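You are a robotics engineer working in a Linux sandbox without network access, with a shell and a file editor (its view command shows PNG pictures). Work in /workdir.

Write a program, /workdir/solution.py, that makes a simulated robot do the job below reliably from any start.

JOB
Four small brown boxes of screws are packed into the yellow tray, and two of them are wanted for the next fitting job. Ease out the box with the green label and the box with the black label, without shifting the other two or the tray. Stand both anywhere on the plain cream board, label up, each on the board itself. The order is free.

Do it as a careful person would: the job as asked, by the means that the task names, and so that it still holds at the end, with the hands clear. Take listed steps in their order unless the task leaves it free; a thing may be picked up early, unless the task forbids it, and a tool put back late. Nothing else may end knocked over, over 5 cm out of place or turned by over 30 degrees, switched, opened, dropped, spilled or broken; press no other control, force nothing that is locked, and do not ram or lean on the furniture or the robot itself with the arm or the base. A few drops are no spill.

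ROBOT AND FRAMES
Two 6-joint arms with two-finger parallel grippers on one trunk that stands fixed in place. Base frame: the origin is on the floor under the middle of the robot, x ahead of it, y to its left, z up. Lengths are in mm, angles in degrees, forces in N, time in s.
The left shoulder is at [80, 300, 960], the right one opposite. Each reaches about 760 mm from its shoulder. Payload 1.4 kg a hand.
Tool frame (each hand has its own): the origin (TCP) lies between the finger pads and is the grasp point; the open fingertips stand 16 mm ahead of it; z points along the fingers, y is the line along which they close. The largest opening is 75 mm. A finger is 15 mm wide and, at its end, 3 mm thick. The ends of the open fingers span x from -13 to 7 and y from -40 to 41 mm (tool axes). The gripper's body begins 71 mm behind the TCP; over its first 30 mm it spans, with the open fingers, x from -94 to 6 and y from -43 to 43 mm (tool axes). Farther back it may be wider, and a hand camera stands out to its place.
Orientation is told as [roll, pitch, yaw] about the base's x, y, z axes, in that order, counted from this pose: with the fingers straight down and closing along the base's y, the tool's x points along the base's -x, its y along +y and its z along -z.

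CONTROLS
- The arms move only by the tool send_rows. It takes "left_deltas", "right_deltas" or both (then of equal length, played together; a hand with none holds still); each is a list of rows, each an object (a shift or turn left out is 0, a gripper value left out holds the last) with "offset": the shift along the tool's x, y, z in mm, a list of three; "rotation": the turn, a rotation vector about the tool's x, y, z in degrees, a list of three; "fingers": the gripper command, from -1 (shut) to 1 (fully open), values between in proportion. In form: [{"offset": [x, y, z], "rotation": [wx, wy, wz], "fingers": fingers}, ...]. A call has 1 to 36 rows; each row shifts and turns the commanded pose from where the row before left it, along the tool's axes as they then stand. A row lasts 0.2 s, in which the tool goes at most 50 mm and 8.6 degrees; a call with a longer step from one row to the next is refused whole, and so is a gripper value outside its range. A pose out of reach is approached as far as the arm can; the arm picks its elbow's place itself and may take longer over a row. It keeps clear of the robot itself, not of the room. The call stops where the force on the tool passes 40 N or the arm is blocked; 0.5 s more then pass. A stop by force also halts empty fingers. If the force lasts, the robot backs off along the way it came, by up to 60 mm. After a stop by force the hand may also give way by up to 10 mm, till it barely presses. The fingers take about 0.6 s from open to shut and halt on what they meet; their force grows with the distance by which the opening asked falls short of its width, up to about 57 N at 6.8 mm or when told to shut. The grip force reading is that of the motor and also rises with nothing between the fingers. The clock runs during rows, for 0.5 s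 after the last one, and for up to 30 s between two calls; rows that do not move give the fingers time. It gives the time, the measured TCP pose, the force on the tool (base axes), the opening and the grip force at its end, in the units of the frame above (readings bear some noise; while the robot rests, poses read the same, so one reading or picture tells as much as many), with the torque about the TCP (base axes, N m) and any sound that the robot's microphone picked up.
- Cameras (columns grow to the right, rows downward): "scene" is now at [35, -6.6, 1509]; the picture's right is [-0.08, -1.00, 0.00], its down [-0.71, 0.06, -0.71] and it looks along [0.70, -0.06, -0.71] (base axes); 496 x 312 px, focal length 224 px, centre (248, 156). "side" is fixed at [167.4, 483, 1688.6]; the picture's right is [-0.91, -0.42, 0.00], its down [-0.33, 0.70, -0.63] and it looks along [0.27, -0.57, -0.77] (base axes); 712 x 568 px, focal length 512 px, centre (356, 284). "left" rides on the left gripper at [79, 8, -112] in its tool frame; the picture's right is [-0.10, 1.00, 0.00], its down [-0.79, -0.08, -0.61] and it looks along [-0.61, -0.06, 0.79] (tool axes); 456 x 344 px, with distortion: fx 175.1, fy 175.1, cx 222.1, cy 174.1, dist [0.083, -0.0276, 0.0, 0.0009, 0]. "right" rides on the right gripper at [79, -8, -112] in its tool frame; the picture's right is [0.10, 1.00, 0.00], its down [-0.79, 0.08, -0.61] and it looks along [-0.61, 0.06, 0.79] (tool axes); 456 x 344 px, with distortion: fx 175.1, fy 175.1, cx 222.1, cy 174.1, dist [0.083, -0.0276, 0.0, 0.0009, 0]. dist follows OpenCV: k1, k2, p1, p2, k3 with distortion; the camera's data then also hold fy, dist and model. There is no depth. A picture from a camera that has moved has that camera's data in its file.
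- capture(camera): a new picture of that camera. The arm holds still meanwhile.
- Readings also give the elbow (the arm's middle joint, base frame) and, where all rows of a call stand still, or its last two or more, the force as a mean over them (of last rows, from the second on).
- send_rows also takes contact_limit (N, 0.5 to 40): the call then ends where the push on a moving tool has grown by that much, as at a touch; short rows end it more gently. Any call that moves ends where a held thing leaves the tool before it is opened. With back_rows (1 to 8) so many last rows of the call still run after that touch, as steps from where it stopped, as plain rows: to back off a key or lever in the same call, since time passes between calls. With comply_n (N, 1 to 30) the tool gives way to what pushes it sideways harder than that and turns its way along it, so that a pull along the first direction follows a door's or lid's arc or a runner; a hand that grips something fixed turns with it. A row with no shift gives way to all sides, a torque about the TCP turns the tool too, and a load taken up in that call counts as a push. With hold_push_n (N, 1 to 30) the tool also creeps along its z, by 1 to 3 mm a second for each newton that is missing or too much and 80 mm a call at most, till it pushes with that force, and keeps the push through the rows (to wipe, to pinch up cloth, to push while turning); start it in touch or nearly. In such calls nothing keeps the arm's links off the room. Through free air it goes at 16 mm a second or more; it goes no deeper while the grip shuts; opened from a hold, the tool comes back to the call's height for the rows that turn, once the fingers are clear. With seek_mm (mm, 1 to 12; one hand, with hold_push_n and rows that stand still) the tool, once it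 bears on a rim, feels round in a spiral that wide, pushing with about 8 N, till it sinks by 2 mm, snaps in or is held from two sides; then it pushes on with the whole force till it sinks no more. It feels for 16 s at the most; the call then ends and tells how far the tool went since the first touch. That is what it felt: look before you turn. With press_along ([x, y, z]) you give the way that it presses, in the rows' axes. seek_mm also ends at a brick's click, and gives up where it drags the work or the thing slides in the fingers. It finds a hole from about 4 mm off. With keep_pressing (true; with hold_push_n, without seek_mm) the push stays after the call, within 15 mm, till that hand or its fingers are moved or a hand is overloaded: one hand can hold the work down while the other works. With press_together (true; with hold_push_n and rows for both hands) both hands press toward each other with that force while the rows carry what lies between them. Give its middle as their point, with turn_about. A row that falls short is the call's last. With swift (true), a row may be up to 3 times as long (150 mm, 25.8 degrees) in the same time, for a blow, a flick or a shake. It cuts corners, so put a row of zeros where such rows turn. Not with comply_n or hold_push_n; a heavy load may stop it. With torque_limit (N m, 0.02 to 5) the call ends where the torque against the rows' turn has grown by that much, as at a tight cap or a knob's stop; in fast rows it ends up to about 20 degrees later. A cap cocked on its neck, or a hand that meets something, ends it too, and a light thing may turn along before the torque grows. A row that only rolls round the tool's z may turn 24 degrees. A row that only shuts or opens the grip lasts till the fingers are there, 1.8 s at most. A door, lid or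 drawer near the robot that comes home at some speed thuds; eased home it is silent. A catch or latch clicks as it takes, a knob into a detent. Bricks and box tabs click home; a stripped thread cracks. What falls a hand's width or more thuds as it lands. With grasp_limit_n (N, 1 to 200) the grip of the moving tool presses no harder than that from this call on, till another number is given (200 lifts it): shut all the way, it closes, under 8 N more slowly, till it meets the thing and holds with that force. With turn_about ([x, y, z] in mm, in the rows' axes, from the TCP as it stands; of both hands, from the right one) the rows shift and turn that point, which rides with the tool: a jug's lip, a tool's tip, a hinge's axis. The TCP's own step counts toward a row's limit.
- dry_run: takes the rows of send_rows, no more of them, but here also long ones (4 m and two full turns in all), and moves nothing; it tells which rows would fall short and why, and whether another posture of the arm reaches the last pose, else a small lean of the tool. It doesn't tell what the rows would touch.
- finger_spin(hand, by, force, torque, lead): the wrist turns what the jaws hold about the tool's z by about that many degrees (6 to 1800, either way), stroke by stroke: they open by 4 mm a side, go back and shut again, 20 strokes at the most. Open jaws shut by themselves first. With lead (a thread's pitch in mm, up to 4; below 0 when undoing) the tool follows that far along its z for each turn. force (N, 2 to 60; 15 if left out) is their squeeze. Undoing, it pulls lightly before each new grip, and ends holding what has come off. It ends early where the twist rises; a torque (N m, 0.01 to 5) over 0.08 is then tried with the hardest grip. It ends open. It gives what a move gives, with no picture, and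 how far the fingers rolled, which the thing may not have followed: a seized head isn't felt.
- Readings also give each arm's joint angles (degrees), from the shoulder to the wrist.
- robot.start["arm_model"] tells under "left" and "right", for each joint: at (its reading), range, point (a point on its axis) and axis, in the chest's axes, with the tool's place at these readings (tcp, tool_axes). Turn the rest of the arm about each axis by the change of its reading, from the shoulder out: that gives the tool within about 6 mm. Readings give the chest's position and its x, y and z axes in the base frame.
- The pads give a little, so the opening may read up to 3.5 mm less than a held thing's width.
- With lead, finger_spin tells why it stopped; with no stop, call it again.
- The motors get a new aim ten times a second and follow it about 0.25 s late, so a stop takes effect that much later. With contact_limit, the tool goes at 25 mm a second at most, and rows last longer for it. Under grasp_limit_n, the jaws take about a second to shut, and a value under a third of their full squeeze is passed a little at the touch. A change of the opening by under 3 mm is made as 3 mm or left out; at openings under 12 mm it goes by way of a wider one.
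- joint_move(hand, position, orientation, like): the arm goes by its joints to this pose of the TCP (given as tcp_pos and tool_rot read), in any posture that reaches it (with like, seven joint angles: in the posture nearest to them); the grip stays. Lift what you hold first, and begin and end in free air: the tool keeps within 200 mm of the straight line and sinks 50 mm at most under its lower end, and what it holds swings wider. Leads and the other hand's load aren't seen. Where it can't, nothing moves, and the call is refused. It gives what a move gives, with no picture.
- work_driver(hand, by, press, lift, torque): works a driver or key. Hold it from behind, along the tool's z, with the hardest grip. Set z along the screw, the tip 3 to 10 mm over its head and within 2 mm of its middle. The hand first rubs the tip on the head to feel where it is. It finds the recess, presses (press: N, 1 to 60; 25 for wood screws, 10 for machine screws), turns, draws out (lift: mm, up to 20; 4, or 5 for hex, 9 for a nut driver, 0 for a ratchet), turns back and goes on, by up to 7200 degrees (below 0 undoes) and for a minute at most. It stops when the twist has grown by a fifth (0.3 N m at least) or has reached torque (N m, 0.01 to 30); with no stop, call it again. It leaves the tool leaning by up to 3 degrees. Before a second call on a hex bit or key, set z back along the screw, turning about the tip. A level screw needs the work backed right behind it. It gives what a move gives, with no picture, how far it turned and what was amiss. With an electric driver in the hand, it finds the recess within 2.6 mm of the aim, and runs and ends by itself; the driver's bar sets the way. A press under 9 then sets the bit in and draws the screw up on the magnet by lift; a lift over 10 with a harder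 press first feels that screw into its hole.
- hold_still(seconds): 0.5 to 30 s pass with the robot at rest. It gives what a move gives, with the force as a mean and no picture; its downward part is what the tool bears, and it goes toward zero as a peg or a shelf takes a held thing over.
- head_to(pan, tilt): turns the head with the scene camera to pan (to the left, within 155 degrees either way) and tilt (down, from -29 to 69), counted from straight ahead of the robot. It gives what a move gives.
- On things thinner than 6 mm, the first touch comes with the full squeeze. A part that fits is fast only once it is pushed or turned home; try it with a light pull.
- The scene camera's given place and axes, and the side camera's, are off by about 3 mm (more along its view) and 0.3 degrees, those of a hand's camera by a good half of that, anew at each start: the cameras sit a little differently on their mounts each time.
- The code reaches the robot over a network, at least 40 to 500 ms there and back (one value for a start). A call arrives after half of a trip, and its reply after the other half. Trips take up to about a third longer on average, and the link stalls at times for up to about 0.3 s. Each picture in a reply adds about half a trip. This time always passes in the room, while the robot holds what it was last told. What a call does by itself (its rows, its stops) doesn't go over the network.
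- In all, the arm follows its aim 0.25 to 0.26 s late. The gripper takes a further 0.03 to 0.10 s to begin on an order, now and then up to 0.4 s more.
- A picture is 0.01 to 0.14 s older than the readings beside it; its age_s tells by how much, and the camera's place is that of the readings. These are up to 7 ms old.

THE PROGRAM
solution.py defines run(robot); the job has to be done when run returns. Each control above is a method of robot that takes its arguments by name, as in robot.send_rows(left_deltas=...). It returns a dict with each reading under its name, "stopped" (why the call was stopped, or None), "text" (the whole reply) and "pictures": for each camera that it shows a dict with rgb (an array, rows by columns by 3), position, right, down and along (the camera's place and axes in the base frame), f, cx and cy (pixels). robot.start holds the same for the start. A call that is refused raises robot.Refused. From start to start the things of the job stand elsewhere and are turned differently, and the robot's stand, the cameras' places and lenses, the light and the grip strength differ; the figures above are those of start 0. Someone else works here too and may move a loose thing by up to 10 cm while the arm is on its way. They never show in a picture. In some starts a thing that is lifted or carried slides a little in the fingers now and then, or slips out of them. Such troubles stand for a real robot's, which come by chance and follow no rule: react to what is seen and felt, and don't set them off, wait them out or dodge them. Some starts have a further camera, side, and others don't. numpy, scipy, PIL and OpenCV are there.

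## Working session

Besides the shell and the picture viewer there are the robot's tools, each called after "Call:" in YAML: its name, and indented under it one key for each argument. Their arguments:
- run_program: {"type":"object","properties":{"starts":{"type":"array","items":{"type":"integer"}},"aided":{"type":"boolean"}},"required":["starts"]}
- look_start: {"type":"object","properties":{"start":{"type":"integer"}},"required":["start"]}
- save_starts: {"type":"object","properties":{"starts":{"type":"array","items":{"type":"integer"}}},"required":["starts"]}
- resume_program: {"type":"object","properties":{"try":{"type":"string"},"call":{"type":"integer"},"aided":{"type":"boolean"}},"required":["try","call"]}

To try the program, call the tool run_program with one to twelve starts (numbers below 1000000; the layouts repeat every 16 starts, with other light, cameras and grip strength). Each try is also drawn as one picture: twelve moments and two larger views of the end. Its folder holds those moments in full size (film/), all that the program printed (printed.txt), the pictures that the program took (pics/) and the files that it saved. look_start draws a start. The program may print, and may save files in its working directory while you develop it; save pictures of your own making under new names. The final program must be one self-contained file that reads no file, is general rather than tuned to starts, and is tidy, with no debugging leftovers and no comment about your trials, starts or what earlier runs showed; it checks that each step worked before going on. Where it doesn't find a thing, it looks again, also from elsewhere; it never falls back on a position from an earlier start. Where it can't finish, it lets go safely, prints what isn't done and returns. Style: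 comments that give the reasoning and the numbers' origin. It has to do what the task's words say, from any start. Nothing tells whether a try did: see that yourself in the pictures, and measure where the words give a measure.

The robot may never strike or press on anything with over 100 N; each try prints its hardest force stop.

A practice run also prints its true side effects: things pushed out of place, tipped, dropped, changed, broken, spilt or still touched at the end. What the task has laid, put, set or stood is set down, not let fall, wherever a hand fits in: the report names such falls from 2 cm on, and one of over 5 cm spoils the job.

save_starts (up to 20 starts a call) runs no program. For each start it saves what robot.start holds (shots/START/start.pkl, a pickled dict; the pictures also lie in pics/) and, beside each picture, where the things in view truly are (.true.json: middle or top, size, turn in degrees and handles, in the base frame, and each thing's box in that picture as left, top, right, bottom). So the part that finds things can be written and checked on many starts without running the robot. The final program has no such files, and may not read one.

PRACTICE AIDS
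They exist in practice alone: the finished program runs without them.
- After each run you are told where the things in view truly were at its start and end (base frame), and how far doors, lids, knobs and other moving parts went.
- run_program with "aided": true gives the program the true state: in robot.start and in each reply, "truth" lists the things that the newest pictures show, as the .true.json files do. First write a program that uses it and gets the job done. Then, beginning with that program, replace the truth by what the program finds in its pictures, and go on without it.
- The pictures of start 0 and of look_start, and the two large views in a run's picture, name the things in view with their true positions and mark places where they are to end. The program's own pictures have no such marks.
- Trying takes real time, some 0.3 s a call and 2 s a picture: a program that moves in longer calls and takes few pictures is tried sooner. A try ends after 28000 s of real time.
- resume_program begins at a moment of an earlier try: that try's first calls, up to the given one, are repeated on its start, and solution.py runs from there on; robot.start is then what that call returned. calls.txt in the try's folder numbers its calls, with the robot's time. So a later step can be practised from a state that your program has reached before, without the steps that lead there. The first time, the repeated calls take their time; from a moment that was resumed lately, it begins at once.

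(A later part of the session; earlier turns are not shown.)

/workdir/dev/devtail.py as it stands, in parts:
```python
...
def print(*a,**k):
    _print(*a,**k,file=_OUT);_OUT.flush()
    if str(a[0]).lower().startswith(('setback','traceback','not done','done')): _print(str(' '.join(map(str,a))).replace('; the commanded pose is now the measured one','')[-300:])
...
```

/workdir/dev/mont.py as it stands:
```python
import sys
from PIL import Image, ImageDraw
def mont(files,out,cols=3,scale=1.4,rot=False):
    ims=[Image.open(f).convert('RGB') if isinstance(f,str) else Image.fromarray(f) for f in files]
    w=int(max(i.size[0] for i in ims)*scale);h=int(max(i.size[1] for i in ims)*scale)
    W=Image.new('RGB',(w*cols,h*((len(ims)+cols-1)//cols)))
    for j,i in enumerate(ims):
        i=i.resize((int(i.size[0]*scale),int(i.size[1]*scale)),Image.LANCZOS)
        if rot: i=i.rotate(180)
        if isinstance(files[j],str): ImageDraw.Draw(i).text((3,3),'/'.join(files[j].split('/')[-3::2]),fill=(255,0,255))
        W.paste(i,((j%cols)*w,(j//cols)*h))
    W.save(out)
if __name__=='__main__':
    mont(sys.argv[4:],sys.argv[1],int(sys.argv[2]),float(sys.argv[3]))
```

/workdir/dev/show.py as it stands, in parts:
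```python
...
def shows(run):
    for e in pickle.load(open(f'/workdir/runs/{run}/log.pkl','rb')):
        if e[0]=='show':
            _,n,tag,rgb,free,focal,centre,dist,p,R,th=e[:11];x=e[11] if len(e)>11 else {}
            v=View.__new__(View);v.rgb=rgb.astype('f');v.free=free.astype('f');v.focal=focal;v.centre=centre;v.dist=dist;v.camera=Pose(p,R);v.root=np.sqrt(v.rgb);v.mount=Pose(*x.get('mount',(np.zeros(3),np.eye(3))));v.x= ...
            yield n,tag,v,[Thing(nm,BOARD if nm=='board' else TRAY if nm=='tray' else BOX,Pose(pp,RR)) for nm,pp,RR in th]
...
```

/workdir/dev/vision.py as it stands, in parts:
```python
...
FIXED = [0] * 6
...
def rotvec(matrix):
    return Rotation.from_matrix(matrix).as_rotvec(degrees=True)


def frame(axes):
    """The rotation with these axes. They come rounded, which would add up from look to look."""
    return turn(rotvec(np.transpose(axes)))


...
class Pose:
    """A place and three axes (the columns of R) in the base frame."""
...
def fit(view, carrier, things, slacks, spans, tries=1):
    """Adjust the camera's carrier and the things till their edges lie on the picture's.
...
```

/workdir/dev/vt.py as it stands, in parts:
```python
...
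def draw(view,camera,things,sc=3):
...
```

```bash
cd /workdir/dev; cat job.py
```

```text
# ---------------------------------------------------------------------------
# The job
# ---------------------------------------------------------------------------
GRIP_FORCE = 25.0  # holds the heavier box (6 N) safely; the full 57 N would crush a carton
HEADROOM = 25.0    # under a carried box: the arm may sag by 10 mm, and the box slide as far
# Ways to reach the board, from roomy to tight: the fingers' forward lean (each 5 degrees add
# 20 mm of reach, but bring the camera lower), the stretch that the arm keeps in reserve, and
# a box's distance from the board's edge and from the next box.
PLANS = ((38, 30, 20, 30), (42, 25, 16, 26), (46, 20, 14, 24), (50, 16, 12, 22), (54, 12, 10, 22),
         (57, 5, 8, 20))
ROUNDS = 9         # two boxes and a last look take three; the rest are for setbacks
HAND_SLACK = [5, 5, 5, 2, 2, 2]  # the error of the hand's read pose, mm and degrees


class Job:
    def __init__(self, robot):
        self.robot = robot
        self.hands = [Hand(robot, side) for side in ("left", "right")]
        self.hand = self.hands[1]
        self.things = {}   # what stands on the bench, by name
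        self.held = None   # the box in the hand, with its pose in the tool's frame
        self.home = None   # where that box was taken from

    # ----- Looking -----

    def boxes(self, but=None):
        return [t for t in self.things.values() if t.name in LABEL_RGB and t.name != but]

    def group(self, support):
        """The names of the tray or the board and of the boxes that stand there."""
        return [name for name, t in self.things.items() if self.things[support].inset(t.pose.p) > 0]

    def carried(self):
        return self.held.at(self.hand.pose @ self.held.pose)

    def left_to_do(self):
        """The wanted boxes that were not seen standing wholly on the board."""
        return [name for name in WANTED if not {name, "board"} <= set(self.things)
                or self.things["board"].inset(self.things[name].outline()).min() < 0]

    def picture(self, camera):
        return View(self.robot.capture(camera=camera)["pictures"][camera])

    def vantages(self):
        """Pictures of the bench, from one place after another."""
        for pan, tilt in ((-3, 50), (-22, 44), (18, 56)):
            self.robot.head_to(pan=pan, tilt=tilt)
            yield self.picture("scene")
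        if "side" in self.robot.start["pictures"]:
            yield self.picture("side")
        for self.hand in [] if self.held else self.hands:
            self.hand.move(hand_pose([400, self.hand.arm.base[1] / 2, BENCH + 200], 0, 0), opening=0)
            view = self.hand.view()
            if self.things:
                self.look(view, far=True)
            self.park(self.hand)
            yield view

    def survey(self, keep=()):
        """Find the things afresh, but for those to `keep`, and look on till all six are seen."""
        self.things = {name: self.things[name] for name in keep}
        for view in self.vantages():
            self.things = recognise(view, self.things)
            if self.held:
                self.things.pop(self.held.name, None)
            if len(self.things) + bool(self.held) == len(FLOORS) + len(LABEL_RGB):
                break

    def register(self, view, name):
        """Bring the hand's pose roughly in line with the labels that its camera shows."""
        hand = self.hand
        lids = find_lids(view, self.things[name].pose.out(UP * BOX[2] / 2), 130)
        if name not in lids:
            raise Setback(f"the hand's camera does not show the {name} label")
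        ends = np.array([(-30, 0, 0), (30, 0, 0)])
        seen = [n for n in lids if n in self.things]
        points = np.vstack([self.things[n].pose.out(ends + UP * BOX[2] / 2) for n in seen])
        pixels = np.vstack([view.pixels(lids[n].out(ends)) for n in seen])

        def misses(step):
            expected = view.pixels(points, hand.pose.nudged(step) @ hand.mount)
            return np.r_[(expected - pixels).ravel() / 3, step / HAND_SLACK / 1.5]

        result = least_squares(misses, np.zeros(6), loss="soft_l1")
        print("  register", seen, result.x, np.abs(result.fun).max().round(1))  # DEV
        if np.abs(misses(result.x)).max() > 3.5:
            raise Setback("the boxes are no longer where they were seen")
        hand.place_at(hand.pose.nudged(result.x))

    def look(self, view=None, far=False, loose=0.7):
        """Measure in the hand's camera how the hand, the held box and the things truly stand.

        After a `far` move the hand's error has changed, and edges are sought farther afield.
        `loose` is the things' own error in mm. Gives the share of each thing that matched.
        """
        hand = self.hand
        view = view or hand.view()
        view.camera = hand.pose @ hand.mount
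        shares = {}
        if self.held:
            # The pads keep a box square to them, but it can slide between them.
            slacks = [FIXED, [3, 0.5, 7, 0.3, 1, 0.3]]
            _, (box,), tally = fit(view, hand.pose, [self.carried()], slacks, [12, 8, 6, 4, 3, 2], tries=5)
            self.held = box.at(Pose(hand.pose.into(box.pose.p), self.held.pose.R))
            shares[box.name] = share(tally[0])
            dev_show("held", view, view.camera, [box], tally, hand)  # DEV
            print("  held", self.held.pose.p, rotvec(self.held.pose.R))  # DEV
            cv2.fillConvexPoly(view.free, silhouette(view, box), 0)
        things = list(self.things.values())
        slacks = [np.multiply(HAND_SLACK, 1.5 if far else 1)] + [FIXED] * len(things)
        spans = [22, 16, 12, 8, 6, 4, 3] if far else [8, 6, 4, 3]
        pose, _, _ = fit(view, hand.pose, things, slacks, spans, tries=12 if far else 1)
        slacks = [HAND_SLACK] + [loose_by(loose, 0.7 * loose)] * len(things)
        pose, things, tally = fit(view, pose, things, slacks, [5, 4, 3, 2, 2] if loose > 1 else [3, 2, 2])
        dev_show("far" if far else "look", view, pose @ hand.mount, things, tally, hand)  # DEV
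        hand.place_at(pose)
        view.camera = pose @ hand.mount
        self.things = {t.name: t for t in things}
        return {**shares, **{t.name: share(row) for t, row in zip(things, tally)}}

    # ----- Planning -----

    def spot(self, box, grip, plan):
        """Where to stand the box so that the other wanted one has room too, or None.

        `grip` is the hand's pose in the box's frame.
        """
        _, reserve, edge, gap = plan
        board, arm = self.things["board"], self.hand.arm
        spots = []
        for u, v, swing in itertools.product(range(-48, 49, 4), range(-132, 133, 4), (0, -15, 15)):
            p = board.pose.out([u, v, (BOARD[2] + BOX[2]) / 2])
            there = box.at(level(p, arm.heading(p) + swing - grip.yaw))
            hand = there.pose.shifted(UP * HEADROOM) @ grip
            if arm.reserve(hand) > reserve and board.inset(there.outline()).min() > edge:
                # The camera trails low, 140 mm behind the fingers, and needs its own room.
                camera = level(hand.p, hand.yaw).out(CORNERS * (60, 20, 0) - (100, 0, 0))
                spots.append((arm.reserve(hand) - abs(swing) / 5, there.pose, there.outline(), camera))
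        for other in self.boxes(but=box.name):
            spots = [s for s in spots if clearance(np.array(s[2:]), other.outline()).min() > gap]
        spots.sort(key=lambda s: -s[0])
        if set(self.left_to_do()) <= {box.name}:
            return spots[0][1] if spots else None
        # The first box goes beyond the second's place, so that nothing is carried over it.
        shapes = np.array([s[2:] for s in spots])
        way = np.array([np.linalg.norm(s[1].p - self.home.p) for s in spots])
        for i in range(1, len(spots)):
            first, second = np.where(way[i] > way[:i], [[i] * i, range(i)], [range(i), [i] * i])
            free = clearance(shapes[first, :1], shapes[second]).min(1) > gap + 6
            if free.any():
                return spots[first[free.argmax()]][1]
        return None

    def grip_pose(self, box, tilt, above=None):
        """The hand's pose for gripping a box, or so far `above` its lid, and its opening.

        The fingers are wedges. They go as deep as the gaps to the neighbours let them,
        and each runs down the middle of its gap.
        """
        heading = self.hand.arm.heading(box.pose.p)
        lid = level(box.pose.out(UP * BOX[2] / 2), heading + wrap(box.pose.yaw - heading, 180))
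        gaps = np.array([min([20.0] + [clearance(box.outline(), other.outline())
                                       for other in self.boxes(but=box.name)
                                       if side * lid.into(other.pose.p)[1] > 30]) for side in (1, -1)])
        thickness = np.clip(gaps.min() - 4, 5, 9)
        play = np.clip((gaps - thickness) / 2, 1, 4)
        if above is None:
            along = np.interp(-thickness, -WEDGE[1], WEDGE[0])
            above = along * np.cos(np.radians(tilt)) + 6 * np.sin(np.radians(tilt))
        # The pads bear 4 mm ahead of the TCP, and so over the box's middle.
        return hand_pose(lid.out([-4, (play[0] - play[1]) / 2, above]), lid.yaw, tilt), BOX[1] + play.sum()

    # ----- Moving -----

    def park(self, hand):
        """Raise the hand and swing it outward, out of the head camera's view of the work."""
        outward = np.sign(hand.arm.base[1])
        rest = hand_pose(hand.arm.base + (190, outward * 170, 80), outward * 35, 15)
        if np.linalg.norm(rest.p - hand.pose.p) > 30:
            hand.move(hand.pose.shifted(UP * max(0, BENCH + 120 - hand.pose.p[2])), rest, opening=0)

    def pick(self, name):
        """Grip a box between its neighbours, checking the hand's place at each step down."""
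        box = self.things[name]
        self.hand = hand = min(self.hands, key=lambda h: np.linalg.norm(h.arm.base - box.pose.p))
        self.home = box.pose
        for plan in PLANS:
            tilt = plan[0]
            over, _ = self.grip_pose(box, tilt, 80)
            if hand.arm.reserve(over) > plan[1] and self.spot(box, hand_pose(UP * BOX[2] / 2, 0, tilt), plan):
                break
        else:
            raise Setback(f"the {name} box and a free place on the board are not both within reach")
        print("  plan", name, plan)  # DEV

        # From above and behind, the camera sees the lids past the shut fingers.
        back = turn(UP * over.yaw) @ (-1, 0, 0)
        vantage = hand_pose(over.p + 55 * back, over.yaw, 27)
        hand.move(vantage.shifted(back * max(0, 25 - hand.arm.reserve(vantage))), opening=0)
        view = hand.view()
        if not hand.calibrated:
            hand.calibrate(view)
        self.register(view, name)
        self.look(view, loose=2)

        # The fingertips are 16 mm lower than the TCP: clear of the lid, at it, in the gaps, home.
        heights, stage = (36, 23, 8, None), 0
        hand.engaged = True
        for _ in range(14):
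            goal, opening = self.grip_pose(self.things[name], tilt, heights[stage])
            hand.move(goal, opening=opening if stage == 0 else None, speed=120 if stage == 0 else 50)
            view = hand.view()
            if self.look(view)[name] < 0.55:
                raise Setback(f"the {name} box is no longer where it was seen")
            goal, _ = self.grip_pose(self.things[name], tilt, heights[stage])
            miss = level(goal.p, goal.yaw).into(hand.pose.p)
            print("  miss", heights[stage], miss, rotvec(hand.pose.R @ goal.R.T), round(opening, 1))  # DEV
            if stage > 1 and miss[2] > 7:
                stage = 1  # a finger has landed on a lid: up again, rather than drag it
            elif (np.abs(miss) < ((8, 5, 6), (5, 1.5, 4), (5, 2, 4), (5, 3, 2.5))[stage]).all():
                stage += 1
                if stage == len(heights):
                    break
        else:
            raise Setback(f"the fingers do not get round the {name} box")

        hand.set_opening(0, grasp_limit_n=GRIP_FORCE)
        if not hand.holds_box:
            raise Setback(f"the fingers did not shut on the {name} box")
        self.look()
        box = self.things.pop(name)
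        self.home, self.held = box.pose, box.at(hand.pose.inverse() @ box.pose)
        print("  held", self.held.pose.p, rotvec(self.held.pose.R))  # DEV

    def lift(self):
        """Take up the box's weight bit by bit, so that it does not jump, and draw it straight up."""
        hand = self.hand
        start = hand.pose
        for load in np.arange(2.5, 11, 1.5):
            hand.move(start.shifted(UP * 4), speed=30, load=load)
            print("  lift miss", difference(hand.pose, start), "load", load, round(hand.weigh(), 1))  # DEV
            if hand.pose.p[2] > start.p[2] + 5:
                break
        else:
            raise Setback(f"the {self.held.name} box does not come up")
        hand.load = hand.weigh()
        hand.move(start.shifted(UP * (BOX[2] + HEADROOM)), speed=50)
        hand.load = hand.weigh()
        print("  lift miss", difference(hand.pose, start), "load", round(hand.load, 1))  # DEV
        self.look()

    def passing_height(self, box):
        """How high the box's middle has to be here to clear what lies under it or close by."""
        tops = [t.top for t in self.things.values() if clearance(box.outline(), t.outline()) < 20]
        return max([BENCH] + tops) + HEADROOM + BOX[2] / 2

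    def carry(self, goal):
        """Take the held box to above `goal`, level and just clear of whatever lies on the way."""
        start = self.carried().pose
        path = [between(level(start.p, start.yaw), goal, share) for share in np.linspace(0, 1, 25)]
        places = np.array([pose.p for pose in path])
        heights = np.array([self.passing_height(self.held.at(pose)) for pose in path])
        # It climbs and sinks on ramps, which the soft arm can follow.
        apart = np.linalg.norm(places[:, None, :2] - places[:, :2], axis=2)
        places[:, 2] = (heights - 0.7 * apart).max(1)
        grip = self.held.pose.inverse()
        self.hand.move(*[Pose(p, pose.R) @ grip for p, pose in zip(places, path)], speed=110)

    def set_down(self, spot, support):
        """Bring the held box to `spot` on the board or in the tray, stand it there and let go."""
        there = self.held.at(spot)
        # It may be off by what keeps it on its support and leaves a finger's room beside it.
        edge = self.things[support].inset(there.outline()).min()
        tolerance = max(3, min([12, edge - 3] + [clearance(there.outline(), other.outline()) - 11
                                                      for other in self.boxes()]))
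        self.carry(spot)
        for attempt in range(7):
            shares = self.look() if attempt else self.look(far=True, loose=2)
            if max(shares[name] for name in self.group(support)) < 0.55:
                raise Setback(f"the {support} is no longer where it was seen")
            box = self.carried()
            aside = np.linalg.norm((box.outline() - there.outline())[:, :2], axis=1).max()
            low = box.foot < there.foot + 8
            print("  box miss", difference(box.pose, spot), "aside", aside.round(1), "tol", round(tolerance, 1), "weigh", round(self.hand.weigh(), 1))  # DEV
            if low and aside < tolerance:
                return self.release()
            # Down only from nearly above the spot, and never sideways along the support.
            down = not low and aside < tolerance + 4
            height = spot.p[2] - 2 if down else self.passing_height(there)
            self.shift(Pose([*spot.p[:2], height], spot.R) @ self.held.pose.inverse())
        raise Setback("the box does not get to its place")

    def shift(self, pose, load=None):
        """A short move with a box. Under a load the robot may take its lag for a block and stop."""
        try:
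            self.hand.move(pose, speed=45, load=load)
        except Setback:
            if not self.hand.holds_box:
                raise

    def release(self):
        """Lower the box till something bears it and a newton more, and only then open."""
        hand = self.hand
        start = hand.pose
        for depth in range(2, 100, 6):
            self.shift(start.shifted(UP * -depth), load=-1.5)
            print("  borne", round(hand.weigh(), 1), difference(hand.pose, start))  # DEV
            if hand.weigh() < 0 or start.p[2] - hand.pose.p[2] < depth - 8:
                break
        self.shift(hand.pose, load=0)
        hand.set_opening(BOX[1] + 8)
        self.held = None

    # ----- The whole -----

    def clear(self):
        """Open an empty hand, draw it up and back out of any gap, and park both."""
        hand = self.hand
        self.held, hand.load = None, 0.0
        if hand.engaged:
            hand.set_opening(max(hand.gap, BOX[1] + 5))
            back = turn(UP * hand.pose.yaw) @ (-1, 0, 0)
            hand.move(hand.pose.shifted(UP * 30 + 15 * back), hand.pose.shifted(UP * 70 + 80 * back), speed=90)
            hand.engaged = False
        for each in self.hands:
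            self.park(each)

    def free_spot(self):
        grip = self.held.pose.inverse()
        spots = (self.spot(self.held, grip, plan) for plan in PLANS if "board" in self.things)
        return next(filter(None, spots), None)

    def step(self):
        """Take the next box to the board, or go on with the one in the hand; False if none is left."""
        if self.held and self.hand.holds_box:
            # Back over the box's old place, the arm leaves the head a free view of the board.
            self.carry(self.home)
            self.look(far=True)
            self.survey(keep=self.group("tray"))
            spot = self.free_spot()
        else:
            self.clear()
            self.survey()
            if not self.left_to_do():
                return False
            missing = {*FLOORS, *self.left_to_do()} - set(self.things)
            if missing:
                raise Setback("not found: " + ", ".join(sorted(missing)))
            self.pick(self.left_to_do()[0])
            spot = self.free_spot()
            self.lift()
        if spot:
            print("  spot", spot.p, round(spot.yaw), "reserve", round(self.hand.arm.reserve(spot @ self.held.pose.inverse())))  # DEV
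            self.set_down(spot, "board")
        else:
            self.set_down(self.home, "tray")
        return True

    def wind_up(self):
        """Put a box that is still in the hand back, or else down where it is, and draw back."""
        for way in (lambda: self.set_down(self.home, "tray"), self.release):
            if self.held and self.hand.holds_box:
                self.attempt(way)
        self.attempt(self.clear)
        self.attempt(self.survey)

    def attempt(self, action):
        """What the action returns, or None if it meets with a setback."""
        try:
            return action()
        except (Setback, self.robot.Refused) as why:
            print("Setback:", why)
            return None


def run(robot):
    job = Job(robot)
    for _ in range(ROUNDS):
        if job.attempt(job.step) is False:
            break
    else:
        job.wind_up()
    for name in job.left_to_do():
        print(f"Not done: the box with the {name} label was not seen standing on the board.")
    if not job.left_to_do():
        print("Done: both boxes stand on the board.")
```

```bash
cd /workdir/dev; cat t17.py; cat show.py; cat summ.py; ls ../runs | tail -30; cat ../runs/010_start21/dev.txt | cut -c1-220 | head -120
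```

```text
# offline: redo a logged look from its prior, with near and far settings
from show import *
import vision as V
HS=[5,5,5,2,2,2]
ims=[]
for a in sys.argv[1:]:
    run,ns=a.split(':');ns=[int(x) for x in ns.split(',')];prev=None
    for n,tag,v,th in shows(run):
        if n in ns:
            v.mount=Pose(v.mount.p,frame(v.mount.R.T));pr=Pose(v.x['prior'][0],frame(v.x['prior'][1].T));v.camera=pr;hand=v.carrier
            rd=Pose(*v.x['read']);things=[t for t in prev if t.name in [q.name for q in th]]
            for far,loose in ((0,.7),(1,.7),(1,2)):
                t0=time.time()
                pose,_,_=fit(v,hand,things,[np.multiply(HS,1.5 if far else 1)]+[FIXED]*len(things),[22,16,12,8,6,4,3] if far else [8,6,4,3],tries=12 if far else 1)
                pose,tt,ta=fit(v,pose,things,[HS]+[loose_by(loose,.7*loose)]*len(things),[5,4,3,2,2] if loose>1 else [3,2,2])
                print(run,n,far,loose,'err',pose.p-rd.p,rotvec(pose.R@rd.R.T),' '.join(f"{t.name}:{q[0]/q[1]:.2f}/{q[1]:.0f}" for t,q in zip(tt,ta) if q[1]>0),f'{time.time()-t0:.1f}s')
            ims.append(draw(v,pose@v.mount,tt,1.8)[::-1,::-1].copy())
        if tag!='held': prev=th
mont(ims,'/workdir/pics/m0.png',2,1)
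import sys
from vt import *
from mont import mont
def shows(run):
    for e in pickle.load(open(f'/workdir/runs/{run}/log.pkl','rb')):
        if e[0]=='show':
            _,n,tag,rgb,free,focal,centre,dist,p,R,th=e[:11];x=e[11] if len(e)>11 else {}
            v=View.__new__(View);v.rgb=rgb.astype('f');v.free=free.astype('f');v.focal=focal;v.centre=centre;v.dist=dist;v.camera=Pose(p,R);v.root=np.sqrt(v.rgb);v.mount=Pose(*x.get('mount',(np.zeros(3),np.eye(3))));v.x=x
            yield n,tag,v,[Thing(nm,BOARD if nm=='board' else TRAY if nm=='tray' else BOX,Pose(pp,RR)) for nm,pp,RR in th]
if __name__=='__main__':
    ims=[]
    for a in sys.argv[1:]:
        run,ns=a.split(':');ns=[int(x) for x in ns.split(',')]
        for n,tag,v,th in shows(run):
            if n in ns:
                rgb=v.rgb.copy();im=draw(v,v.camera,th,1.3)
                raw=cv2.resize(rgb,None,fx=1.3,fy=1.3).astype('uint8');m=cv2.resize(v.free,None,fx=1.3,fy=1.3)<.5;im[m]=raw[m]
                if tag!='survey': im=im[::-1,::-1].copy()
                cv2.putText(im,f'{run} #{n} {tag}',(3,14),0,.5,(255,0,255));ims.append(im)
    mont(ims,'/workdir/pics/m0.png',min(3,len(ims)),1)
import sys,glob,re
for r in sys.argv[1:]:
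  for f in sorted(glob.glob(f'/workdir/runs/{r}_*/dev.txt'),key=lambda f:int(f.split('start')[1].split('/')[0])):
    o=[];h0=None
    for l in open(f):
        l=l.strip()
        if l.startswith('plan'): o.append('\n   '+l.split()[1]+l.split('(')[1][:2]);h0=None;n=0
        elif l.startswith('miss'): o.append('.')
        elif l.startswith('held ['):
            import numpy as np
            v=np.array(l.split('[')[1].split(']')[0].split(),float)
            if h0 is None:h0=v
            else:o.append(f' s{np.linalg.norm(v-h0):.0f}')
        elif l.startswith('spot'): o.append(' res'+l.split()[-1])
        elif l.startswith('box miss'):
            v=l.split('[')[1].split(']')[0].split();o.append(f"({l.split('aside')[1].split()[0]},z{float(v[2]):.0f})")
        elif ' far ' in l: o.append(' far:'+(re.findall(r'board:(\S+)',l)+['-'])[0])
        elif l.startswith('borne'): o.append(' b'+l.split()[1])
        elif 'STOP' in l: o.append(' STOP['+l.split('STOP')[1].split(':')[1].split(';')[0][:22]+']')
        elif l.startswith(('Setback','Done','Not done','Traceback')) and 'stopped in' not in l: o.append(' <'+l[:50]+'>')
    print(f.split('/')[-2],''.join(o))
005_start7
006_start0
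007_start0
007_start2
007_start3
007_start4
007_start5
007_start6
008_start2
008_start3
009_start2
009_start3
009_start4
009_start5
009_start6
009_start7
009_start8
009_start9
010_start10
010_start11
010_start12
010_start13
010_start14
010_start15
010_start16
010_start17
010_start18
010_start19
010_start20
010_start21
   TRUTH green [530.0, -123.0, 930.0] -180 0
   TRUTH board [488.0, 210.0, 909.0] -3 0
   TRUTH black [530.0, -197.0, 930.0] -180 0
   TRUTH blue [530.0, -271.0, 930.0] -180 0
   TRUTH tray [530.0, -160.0, 917.0] 90 0
   TRUTH purple [530.0, -49.0, 930.0] -180 0
[1] t=3.2 l 12 rows [250.5, 468.8, 1037.9] [0.2, -14.9, 34.9] F [-2.9, -3.8, -4.0] gap 0.0 37.9 
[2] t=6.5 r 12 rows [249.5, -471.0, 1041.6] [0.1, -15.0, -34.8] F [-0.7, 2.7, -1.4] gap 0.0 40.0 
  slab tray 0.98 1.0 [ 543.6 -162.   917.5] [ 544. -168.  918.]
  slab board 0.94 1.0 [500.  210.4 909. ] [498.3 210.7 918. ]
 #1 survey  tray:1.00/28[ 544. -162.  918.]-0 board:1.00/33[500. 210. 909.]-3 green:0.90/20[ 542. -126.  930.]-0 blue:1.00/17[ 541. -275.  930.]-1 purple:1.00/20[542. -51. 930.]-0 black:1.00/20[ 541. -200.  930.]-1
  plan green (57, 5, 8, 20)
[5] t=20.0 r 14 rows [482.9, -124.2, 1036.6] [0.2, -27.0, -0.4] F [-9.3, -4.6, -7.3] gap 0.0 39.6 
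CAL [ 0.  -1.2 -2. ] 0.46 0.5
  register ['green', 'blue', 'black', 'purple'] [-10.7  -1.9   1.5   0.4  -0.3  -1.3] 1.4
 #2 look err [11.3 -2.7  3.5] [-0.8 -0.5  1.3] step [ 1.1 -0.8 -0.1  0.1 -0.2  0.3] tray:0.80/43 board:1.00/24 green:0.91/28 blue:0.91/41 purple:0.91/36 black:0.86/38
[7] t=24.1 r 9 rows [528.1, -121.8, 984.3] [2.5, -56.1, -2.7] F [3.8, 2.1, 2.0] gap 65.1 0.1 
 #3 look err [ 9.1 -2.8  3.3] [-1.2 -0.7  1.2] step [ 1.   0.1 -5.2  0.2 -0.2  0.4] tray:0.00/2 board:1.00/2 green:0.83/40 blue:0.90/10 purple:0.77/53 black:0.77/50
  miss 36 [ 0.9  1.4 -5.2] [0.1 0.1 0.4] 65.3
[9] t=26.1 r 2 rows [527.0, -122.1, 977.6] [2.7, -56.4, -3.1] F [1.0, -0.4, 2.5] gap 65.1 0.1 
 #4 look err [ 9.7 -3.3  3.2] [-1.2 -0.1  1. ] step [ 0.6 -0.4 -0.1  0.   0.5 -0.1] tray:0.00/2 board:1.00/2 green:0.77/41 blue:0.91/11 purple:0.85/41 black:0.94/45
  miss 23 [-0.3  0.4  0.5] [ 0.2  0.4 -0.1] 64.9
[11] t=28.2 r 3 rows [527.0, -122.7, 962.3] [2.1, -56.8, -2.7] F [0.8, 0.0, 1.9] gap 65.1 0.1 
 #5 look err [ 9.9 -2.9  3.5] [-0.9 -0.7  1.2] step [ 0.2  0.4  0.2  0.2 -0.6  0.2] tray:1.00/7 green:0.82/25 blue:1.00/13 purple:1.00/28 black:1.00/32
  miss 8 [0.4 0.3 0.4] [ 0.1 -0.5 -0.2] 64.6
[13] t=30.4 r 3 rows [525.4, -125.0, 950.5] [1.8, -56.4, -2.1] F [-0.9, 0.6, 1.9] gap 65.1 0.0 
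 #6 look err [ 9.3 -0.9  3.1] [-0.9 -0.2  1.6] step [-0.6  1.9 -0.3  0.   0.5  0.4] tray:1.00/9 green:1.00/14 blue:1.00/2 purple:1.00/13 black:0.88/15
  miss None [-1.3  0.2 -0.1] [-0.1  0.5  0.5] 64.5
[15] t=32.6 r 2 rows [525.2, -124.3, 949.7] [1.7, -56.3, -2.0] F [-1.8, -0.9, 2.2] gap 58.8 23.8 
 #7 look err [ 8.9 -1.4  3. ] [-0.8 -0.1  1.7] step [-0.3 -0.5 -0.1  0.1  0.1  0.1] tray:1.00/9 green:1.00/13 blue:1.00/1 purple:1.00/13 black:1.00/15
  held [15.1 -0.5 18. ] [   0.9 -123.6   -0.4]
[17] t=36.6 r 5 rows [525.7, -125.1, 952.6] [1.8, -56.2, -2.0] F [-1.2, -0.1, -4.8] gap 58.8 24.7 
   TRUTH green [530.0, -123.0, 932.0] -180 0
  lift miss [ 0.6 -0.9  2.5  0.2  0.1  0. ] load 2.5 2.2
[18] t=38.1 r 3 rows [528.2, -122.8, 962.3] [2.1, -57.5, -2.4] F [0.1, -1.6, -4.7] gap 58.8 24.3 
   TRUTH green [534.0, -123.0, 942.0] -180 1
  lift miss [ 3.   1.3 12.4  0.4 -1.2 -0.1] load 4.0 3.2
[19] t=40.6 r 8 rows [526.5, -124.1, 1034.1] [2.6, -57.5, -2.7] F [0.7, 0.8, -5.5] gap 58.8 24.4 
   TRUTH green [532.0, -123.0, 1014.0] -180 1
  lift miss [ 1.3  0.  84.2  0.6 -1.2 -0. ] load 1.6
 #8 held  green:0.91/23
  held [14.6 -0.3 19.3] [   0.9 -123.6   -0.4]
 #9 look err [ 9.  -1.1  2.2] [-1.6 -0.1  0. ] step [ 0.1  0.4 -0.9 -0.7 -0.  -1.7] tray:0.79/8 board:1.00/3 blue:0.89/27 purple:0.92/47 black:0.97/40
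  spot [480.4 201.8 945.5] 49 reserve 32
[21] t=45.7 r 17 rows [465.4, 185.4, 987.0] [3.0, -55.5, 47.5] F [-8.6, -9.8, -5.6] gap 58.8 23.9 
   TRUTH green [469.0, 192.0, 964.0] -130 1
 #10 held  green:0.86/23
  held [14.4 -0.2 18.8] [   0.9 -123.6   -0.4]
 #11 far err [13.7 -0.4 -0.3] [-1.5 -1.1 -0. ] step [ 7.1 -6.7 -2.2 -0.5  0.2 -0.1] board:1.00/28
  box miss [  2.8 -11.1  19.2  -1.2   0.8  -0.1] aside 11.7 tol 12 weigh 1.4
[23] t=48.9 r 4 rows [462.0, 197.9, 970.4] [3.4, -57.3, 47.2] F [0.7, -1.9, 1.9] gap 58.8 24.1 
   TRUTH green [467.0, 205.0, 947.0] -130 2
 #12 held  green:0.83/23
  held [16.8 -0.8 20.7] [   0.9 -123.6   -0.4]
 #13 look err [13.4 -3.4  0.7] [-1.3 -0.9 -0. ] step [-0.3 -3.1  0.7  0.1  0.2  0.1] board:1.00/24
  box miss [ 0.1 -1.1  0.7  0.4 -0.1  0. ] aside 1.2 tol 12 weigh 1.8
[25] t=51.5 r 5 rows [463.0, 199.2, 967.8] [3.4, -57.8, 47.2] F [-1.1, -1.3, 3.3] gap 58.8 23.8 
   TRUTH green [467.0, 206.0, 946.0] -130 0
  borne -2.3 [ 1.7  0.8 -3.   0.5 -0.3 -0.1]
[26] t=53.0 r 3 rows [463.3, 199.6, 968.6] [3.4, -57.6, 47.1] F [2.3, 2.4, 3.5] gap 58.8 23.9 
   TRUTH green [468.0, 206.0, 946.0] -130 0
[27] t=54.5 r 2 rows [461.9, 197.9, 962.8] [3.4, -56.9, 47.1] F [-1.5, -2.1, 1.1] gap 67.7 0.0 
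   TRUTH green [468.0, 206.0, 945.0] -130 0
[28] t=55.8 r 2 rows [461.8, 197.8, 960.7] [3.4, -56.7, 47.1] F [-2.2, -3.4, 0.5] gap 67.7 0.1 
[29] t=58.3 r 8 rows [411.0, 137.0, 1027.7] [3.4, -56.4, 47.1] F [4.5, 4.4, 1.4] gap 67.7 0.0 
[30] t=63.2 r 20 rows [250.3, -455.8, 1042.9] [1.3, -15.0, -36.4] F [-2.2, 2.2, -4.3] gap 0.7 0.0 
  slab tray 0.98 1.0 [ 542.1 -164.   917.5] [ 544. -168.  918.]
  slab board 0.92 1.0 [500.  210.4 909. ] [498.3 210.7 918. ]
 #14 survey  tray:1.00/34[ 542. -164.  918.]1 board:1.00/33[500. 210. 909.]-3 green:0.90/20[479. 206. 946.]50 blue:0.97/17[ 541. -275.  930.]-1 purple:1.00/20[542. -51. 930.]-1 black:1.00/20[ 541. -201.  930.]-1
  plan black (46, 20, 14, 24)
[33] t=74.5 r 12 rows [474.5, -186.6, 1041.8] [1.6, -27.3, -2.5] F [-5.7, -2.7, -4.3] gap 0.7 0.1 
  register ['blue', 'purple', 'black'] [-8.1  6.7 -1.7 -1.3 -0.3  0.3] 1.1
 #15 look err [ 9.8 -6.1  4.7] [-0.4 -0.4  1.6] step [-2.1 -0.2  1.9 -0.3 -0.5  0.5] tray:0.81/56 board:1.00/11 blue:0.76/37 purple:0.83/37 black:0.87/28
[35] t=78.0 r 6 rows [525.8, -194.3, 984.5] [1.2, -45.3, -1.8] F [6.9, 1.4, 2.2] gap 66.6 0.0 
 #16 look err [ 8.5 -3.   3.1] [-0.9 -0.4  1.4] step [ 0.5  3.  -4.5  0.  -0.  -0.1] tray:1.00/5 blue:0.79/53 purple:0.78/52 black:0.86/42
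  miss 36 [-2.8  3.3 -6.1] [-0.2  0.3 -0.1] 66.3
[37] t=79.9 r 2 rows [526.9, -198.1, 989.9] [1.1, -45.2, -1.9] F [-1.7, 0.6, -2.5] gap 66.6 0.1 
 #17 look err [ 9.4 -3.4  2.8] [-0.6 -0.   1.5] step [ 1.  -0.4 -0.4  0.2  0.4  0.1] tray:0.78/6 blue:0.86/50 purple:0.73/49 black:0.89/43
  miss 36 [-0.7 -0.3 -1.1] [-0.   0.9 -0.2] 66.0
[39] t=82.1 r 3 rows [525.7, -197.4, 977.3] [1.4, -45.6, -1.7] F [2.5, 1.1, 0.1] gap 66.6 0.0 
 #18 look err [ 9.7 -3.5  2.7] [-0.8  0.1  1.5] step [ 0.3 -0.1 -0.2 -0.2  0.1 -0.1] tray:1.00/4 blue:0.94/51 purple:0.79/43 black:0.84/39
  miss 23 [-2.1  0.4 -1. ] [0.  0.5 0.1] 66.0
[41] t=84.2 r 3 rows [526.1, -198.6, 963.1] [0.9, -46.0, -1.5] F [-0.2, 1.1, 2.6] gap 66.6 0.0 
 #19 look err [ 9.8 -3.3  2.2] [-0.9 -0.   1.3] step [ 0.2  0.2 -0.5 -0.1 -0.1 -0.2] tray:1.00/6 blue:0.80/48 purple:0.82/31 black:0.99/38
  miss 8 [-0.5 -1.  -0. ] [-0.4 -0.1 -0.2] 66.0
[43] t=86.4 r 3 rows [526.2, -197.6, 948.1] [1.5, -46.0, -1.7] F [-0.1, 0.3, 2.5] gap 66.6 0.1 
 #20 look err [10.4 -3.5  1.9] [-0.9 -0.7  1.2] step [ 0.6 -0.2 -0.3  0.  -0.6 -0.1] tray:0.67/8 blue:0.97/34 purple:0.82/30 black:0.96/34
  miss None [-0.4  0.1 -0.2] [ 0.  -0.6  0.1] 66.0
[45] t=88.7 r 2 rows [526.1, -197.9, 946.9] [1.4, -46.0, -1.8] F [-5.4, -2.1, -0.4] gap 59.2 25.0 
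 #21 look err [10.5 -3.5  1.8] [-1.2 -0.8  0.9] step [ 0.1  0.1 -0.1 -0.3 -0.2 -0.3] tray:0.78/11 blue:0.95/35 purple:0.80/30 black:0.97/32
  held [10.5 -0.1 16.3] [   0.1 -133.2    0.4]
[47] t=91.7 r 5 rows [525.4, -198.8, 949.0] [1.5, -45.7, -1.9] F [1.9, 0.7, -4.5] gap 59.2 23.8 
   TRUTH black [529.0, -197.0, 931.0] -180 0
  lift miss [-0.5 -1.   1.5  0.2  0.2 -0.1] load 2.5 2.1
[48] t=93.2 r 3 rows [523.6, -196.7, 949.7] [0.9, -45.4, -1.3] F [-0.3, -1.1, -7.6] gap 59.2 24.0 
   TRUTH black [527.0, -197.0, 931.0] -180 1
  lift miss [-2.3  1.2  2.1 -0.2  0.5  0.1] load 4.0 4.3
[49] t=95.0 r 4 rows [524.8, -198.1, 950.5] [1.1, -45.5, -1.4] F [-0.9, -0.4, -8.0] gap 59.2 23.8 
   TRUTH black [528.0, -197.0, 931.0] -180 1
  lift miss [-1.1 -0.2  2.9 -0.   0.4  0.1] load 5.5 6.7
[50] t=96.5 r 3 rows [529.4, -196.0, 954.4] [1.7, -47.0, -1.9] F [0.0, -0.7, -7.4] gap 59.2 24.6 
   TRUTH black [533.0, -196.0, 936.0] -180 1
  lift miss [ 3.5  1.9  7.1  0.3 -1.1  0. ] load 7.0 6.8
[51] t=99.2 r 9 rows [527.4, -198.8, 1027.5] [1.4, -46.6, -1.9] F [-0.9, -1.1, -8.3] gap 59.2 23.8 
   TRUTH black [531.0, -197.0, 1009.0] -180 0
  lift miss [ 1.5 -1.  80.1  0.1 -0.7 -0.2] load 5.3
 #22 held  black:0.88/28
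  held [10.5  0.3 17.3] [   0.1 -133.2    0.4]
 #23 look err [11.2 -1.6  0.2] [-1.8  0.4  0.7] step [ 0.7  1.9 -1.7 -0.6  1.2 -0.2] tray:0.78/13 blue:0.86/43 purple:0.97/47
  spot [503.9 106.4 945.5] 43 reserve 40
[53] t=104.0 r 16 rows [485.4, 94.3, 985.3] [2.7, -45.9, 39.8] F [-7.6, -6.8, -8.2] gap 59.2 23.5 
   TRUTH black [489.0, 98.0, 961.0] -138 1
 #24 held  black:0.78/28
  held [13.9  0.4 20.3] [   0.1 -133.2    0.4]
 #25 far err [14.3 10.3  2.7] [-6.3  0.7  0.6] step [ 5.   3.9  2.6 -4.8  1.6 -0.2] tray:1.00/13 board:0.70/31 green:0.86/19
  box miss [-2.2 -0.2 18.7 -5.4  2.7 -0.2] aside 2.4 tol 11.6 weigh 6.0
[55] t=107.6 r 6 rows [486.4, 93.7, 972.2] [5.6, -52.4, 37.7] F [7.1, 6.7, 0.1] gap 59.2 23.5 
   TRUTH black [488.0, 101.0, 948.0] -137 3
 #26 held  black:0.82/28
  held [11.6  0.1 19.4] [   0.1 -133.2    0.4]
```

```bash
cd /workdir/dev; cat ../runs/010_start21/dev.txt | cut -c1-220 | tail -n +121; python3 t17.py 010_start21:25,27; cat vt.py
```

```text
 #27 look err [13.1 13.1  3.6] [-8.3  2.5  0.6] step [-0.9  3.1 -1.  -1.9  2.   0.2] tray:1.00/13 board:0.72/33 green:0.88/17
  box miss [-0.6  4.   8.4 -1.8  0.9  0.2] aside 4.5 tol 11.6 weigh 5.6
[57] t=109.8 r 3 rows [486.7, 92.0, 973.5] [7.8, -55.7, 36.2] F [5.4, 5.1, -1.2] gap 59.2 24.0 
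   TRUTH black [489.0, 101.0, 950.0] -137 6
 #28 held  black:0.84/28
  held [11.4 -0.1 18.9] [   0.1 -133.2    0.4]
 #29 look err [13.1 14.5  3.8] [-8.5  2.7  0.4] step [ 0.1  1.6 -0.9 -0.2  0.2 -0.1] tray:0.84/8 board:0.71/33 green:0.77/15
  box miss [-0.2  4.4 11.   1.  -0.8  0.2] aside 4.9 tol 11.6 weigh 5.1
[59] t=112.0 r 3 rows [488.3, 91.8, 972.9] [7.8, -56.0, 36.2] F [-3.5, -1.0, -3.2] gap 59.2 23.3 
   TRUTH black [490.0, 101.0, 950.0] -137 6
 #30 held  black:0.77/28
  held [11.4 -0.1 18.6] [   0.1 -133.2    0.4]
 #31 look err [11.8 14.3  3.2] [-7.   1.3  0.4] step [-1.3 -0.1 -0.7  1.4 -1.4  0.1] tray:0.92/6 board:0.74/32 green:0.74/15
  box miss [ 0.5  4.6 10.4  2.7 -2.5  0.4] aside 5.0 tol 11.6 weigh 4.7
[61] t=114.4 r 4 rows [489.1, 90.5, 971.6] [6.8, -54.1, 36.8] F [-6.2, -4.4, -5.1] gap 59.2 24.0 
   TRUTH black [490.0, 99.0, 949.0] -137 4
 #32 held  black:0.82/28
  held [11.4 -0.  18.7] [   0.1 -133.2    0.4]
 #33 look err [11.1 14.1  3.9] [-6.8  0.3  0.6] step [-0.8 -0.3  1.3  0.2 -1.1  0.2] tray:1.00/6 board:0.79/32 green:0.93/14
  box miss [ 0.7  2.6  9.4  1.3 -2.3  0.4] aside 3.1 tol 11.6 weigh 3.6
[63] t=116.5 r 3 rows [489.4, 90.6, 971.3] [7.6, -53.2, 36.3] F [-4.3, -2.5, -3.1] gap 59.2 23.9 
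   TRUTH black [491.0, 99.0, 948.0] -137 3
 #34 held  black:0.80/27
  held [11.4 -0.  18.9] [   0.1 -133.2    0.4]
 #35 look err [10.8 13.4  4. ] [-6.5 -0.3  0.6] step [-0.3 -0.7  0.3  0.3 -0.6 -0.2] tray:0.92/7 board:0.76/32 green:0.90/15
  box miss [ 0.8  2.   9.2  1.4 -1.9  0.4] aside 2.5 tol 11.6 weigh 3.5
[65] t=118.9 r 3 rows [490.7, 90.6, 970.8] [8.1, -52.1, 35.5] F [-5.8, -4.4, -4.6] gap 59.2 24.3 
   TRUTH black [492.0, 99.0, 948.0] -137 3
 #36 held  black:0.68/28
  held [13.2 -0.  20.6] [   0.1 -133.2    0.4]
 #37 look err [10.3 13.1  3.1] [-6.  -0.7  0.5] step [-0.7 -0.2 -0.6  0.5 -0.5 -0.2] tray:0.84/6 board:0.78/32 green:0.95/15
  box miss [ 1.5  2.   5.4  1.6 -1.3 -0.3] aside 2.9 tol 11.6 weigh 4.0
[67] t=122.3 r 9 rows [491.3, 90.8, 967.3] [7.8, -52.0, 35.6] F [-0.1, 0.4, 5.4] gap 59.2 24.1 
   TRUTH black [492.0, 99.0, 947.0] -137 3
  borne -1.7 [ 1.4  0.  -3.9 -0.1 -0.  -0.2]
[68] t=123.8 r 3 rows [491.5, 90.8, 968.1] [7.6, -52.1, 35.9] F [-3.9, -2.6, 0.7] gap 59.2 23.9 
[69] t=125.2 r 2 rows [491.5, 90.6, 967.0] [7.6, -51.9, 35.9] F [-3.9, -1.6, 1.1] gap 68.5 0.0 
   TRUTH black [492.0, 100.0, 945.0] -137 0
[70] t=126.5 r 2 rows [491.6, 90.5, 966.9] [7.6, -51.9, 35.8] F [-4.3, -1.7, 0.8] gap 68.5 0.1 
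[71] t=129.0 r 8 rows [433.5, 36.8, 1035.4] [7.6, -51.7, 35.8] F [2.5, 3.1, 0.7] gap 68.5 0.1 
[72] t=133.3 r 17 rows [235.8, -461.9, 1044.5] [3.9, -18.2, -39.3] F [0.2, 1.8, -1.9] gap 0.0 40.3 
  slab tray 0.98 0.98 [ 540.1 -163.5  917.5] [ 544. -168.  918.]
  slab board 0.88 1.0 [499.9 210.6 909. ] [498.3 210.7 918. ]
 #38 survey  tray:0.98/29[ 540. -164.  918.]-0 board:1.00/32[500. 211. 909.]-3 green:0.92/20[479. 206. 946.]50 blue:1.00/20[ 541. -275.  930.]-0 purple:1.00/20[542. -51. 930.]-0 black:0.92/20[503.  99. 946.]42
Done: both boxes stand on the board.
010_start21 25 0 0.7 err [13.4  9.7  1.7] [-4.4 -0.5  0.6] tray:0.81/13 board:0.75/32 green:0.71/19 0.1s
010_start21 25 1 0.7 err [14.2 10.8  3.4] [-6.1 -0.2  0.9] tray:0.92/12 board:0.70/30 green:0.63/19 0.9s
010_start21 25 1 2 err [14.5 10.1  3.5] [-6.4  0.6  0.8] tray:1.00/13 board:0.70/31 green:0.89/19 0.9s
010_start21 27 0 0.7 err [13.2 13.5  3.4] [-8.3  2.2  0.5] tray:1.00/13 board:0.70/33 green:0.84/16 0.1s
010_start21 27 1 0.7 err [13.6 13.9  1.5] [-7.8  3.1  0.3] tray:0.90/13 board:0.66/34 green:0.83/16 0.9s
010_start21 27 1 2 err [13.6 14.4  1.3] [-7.9  3.1  0.3] tray:0.91/15 board:0.66/34 green:0.83/16 0.9s
from vision import *
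import pickle,json,glob,time
np.set_printoptions(precision=1,suppress=True,linewidth=170)
NAMES={'box of three and a half by sixteen screws':'green','box of five by seventy screws':'black','box of four by forty screws':'purple','box of four by thirty screws':'blue','cream panel offcut':'board','parts tray':'tray'}
def truth_things(lst):
    o={}
    for t in lst:
        n=NAMES.get(t['name'])
        if n:
            size=BOARD if n=='board' else TRAY if n=='tray' else BOX
            p=np.array(t['centre']);p[2]=np.mean(t['foot_top_z'])
            o[n]=Thing(n,size,level(p,wrap(t['yaw']-90,180) if n=='tray' else wrap(t['yaw'],180) if n=='board' else wrap(t['yaw']-180)))
    return o
def shot(s):
    d=pickle.load(open(f'../shots/{s}/start.pkl','rb'));l=[]
    for f in glob.glob(f'../shots/{s}/pics/*.true.json'): l+=json.load(open(f))['things']
    return d,truth_things(l)
def draw(view,camera,things,sc=3):
    im=cv2.resize(view.rgb,None,fx=sc,fy=sc,interpolation=cv2.INTER_CUBIC).clip(0,255).astype('uint8')
    im[cv2.resize(view.free,None,fx=sc,fy=sc)<.5,2]=120
    for t,(local,found,normal,_,w) in zip(things,edge_marks(view,camera,things,3)):
        if not len(local): continue
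        px=view.pixels(t.pose.out(local),camera)
        for p,f,n,ww in zip(px,found,normal,w):
            ok=ww>.1 and np.linalg.norm(p-f)<1.2
            d=n[::-1]*(1,-1)*2
            cv2.line(im,tuple((((p-d)+.5)*sc*16-8).astype(int)),tuple((((p+d)+.5)*sc*16-8).astype(int)),(0,255,255) if ok else (255,0,0),1,cv2.LINE_AA,4)
    return im
```

View /workdir/pics/m0.png

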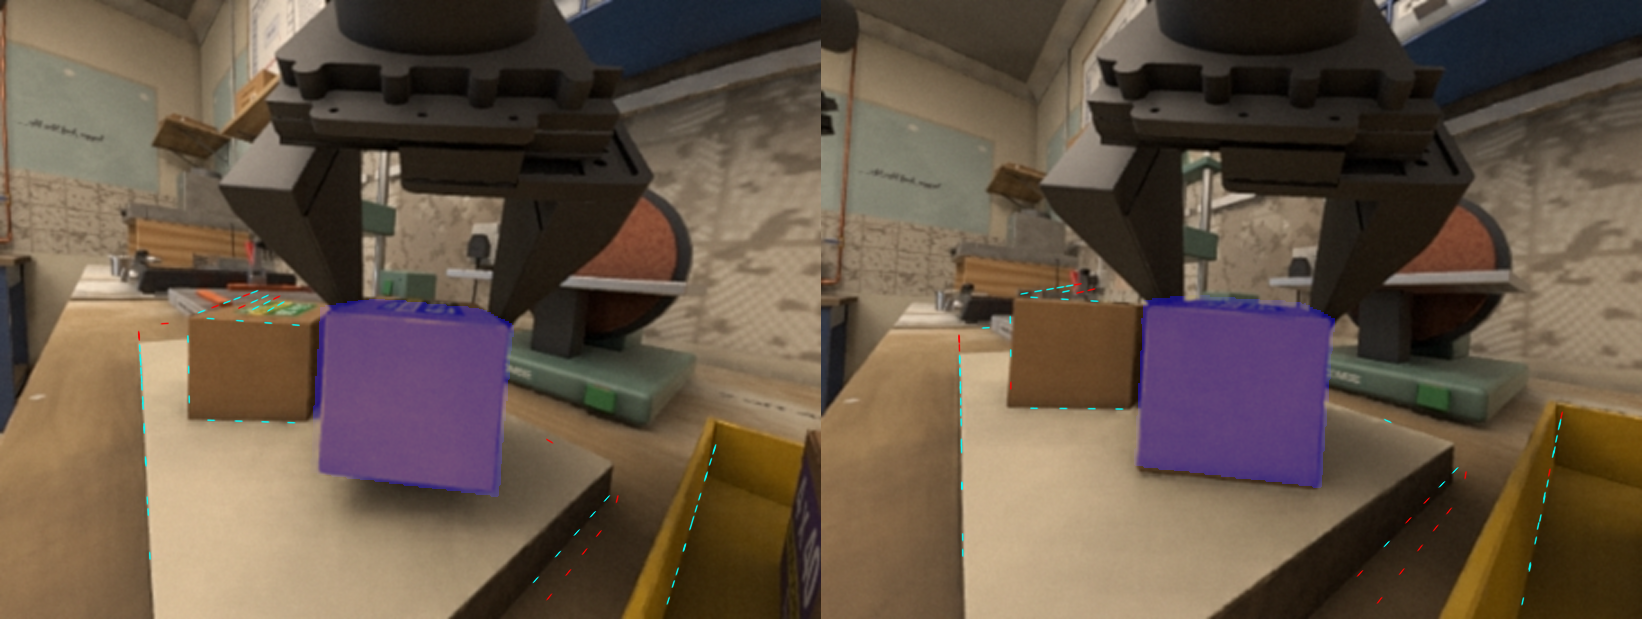

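```bash
cd /workdir/dev; cat > t18.py <<'E'
# offline: prior, logged and many-try fit of a far look
from show import *
HS=[5,5,5,2,2,2]
ims=[]
for a in sys.argv[1:]:
    run,ns=a.split(':');ns=[int(x) for x in ns.split(',')];prev=None
    for n,tag,v,th in shows(run):
        if n in ns:
            v.mount=Pose(v.mount.p,frame(v.mount.R.T));pr=Pose(v.x['prior'][0],frame(v.x['prior'][1].T));v.camera=pr;hand=v.carrier
            rd=Pose(*v.x['read']);things=[t for t in prev if t.name in [q.name for q in th]]
            print([(t.name,t.pose.p,round(t.pose.yaw,1)) for t in things])
            print('prior',hand.p-rd.p,rotvec(hand.R@rd.R.T))
            ims.append(draw(v,v.camera,things,1.8)[::-1,::-1].copy())
            for k,tries in ((1.5,12),(1.5,60),(2.5,60)):
                t0=time.time()
                pose,_,ta=fit(v,hand,things,[np.multiply(HS,k)]+[FIXED]*len(things),[22,16,12,8,6,4,3],tries=tries)
                print(run,n,k,tries,'err',pose.p-rd.p,rotvec(pose.R@rd.R.T),' '.join(f"{t.name}:{q[0]/q[1]:.2f}/{q[1]:.0f}" for t,q in zip(things,ta) if q[1]>0),f'{time.time()-t0:.1f}s')
            ims.append(draw(v,pose@v.mount,things,1.8)[::-1,::-1].copy())
        if tag!='held': prev=th
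mont(ims,'/workdir/pics/m0.png',2,1)
E
python3 t18.py 010_start21:25
```

```text
[('tray', array([ 540.4, -159.2,  917.5]), np.float64(0.8)), ('board', array([501.4, 210.7, 909. ]), np.float64(-3.0)), ('green', array([478.8, 206. , 945.5]), np.float64(50.1)), ('blue', array([ 542.1, -275.3,  930.5]), np.float64(-0.1)), ('purple', array([541.1, -54.7, 930.5]), np.float64(-0.4))]
prior [9.4 6.3 0.5] [-1.6 -1.   0.7]
010_start21 25 1.5 12 err [12.6  9.3  3.5] [-4.7 -2.   0.8] tray:0.85/11 board:0.66/32 green:0.61/19 0.8s
010_start21 25 1.5 60 err [13.6  1.3 -0.2] [-2.  -1.   0.8] tray:0.67/7 board:1.00/33 green:0.61/24 purple:1.00/1 4.3s
010_start21 25 2.5 60 err [13.9  1.4 -0.8] [-1.8 -0.8  0.8] tray:0.67/7 board:1.00/33 green:0.67/23 purple:1.00/1 4.3s
```

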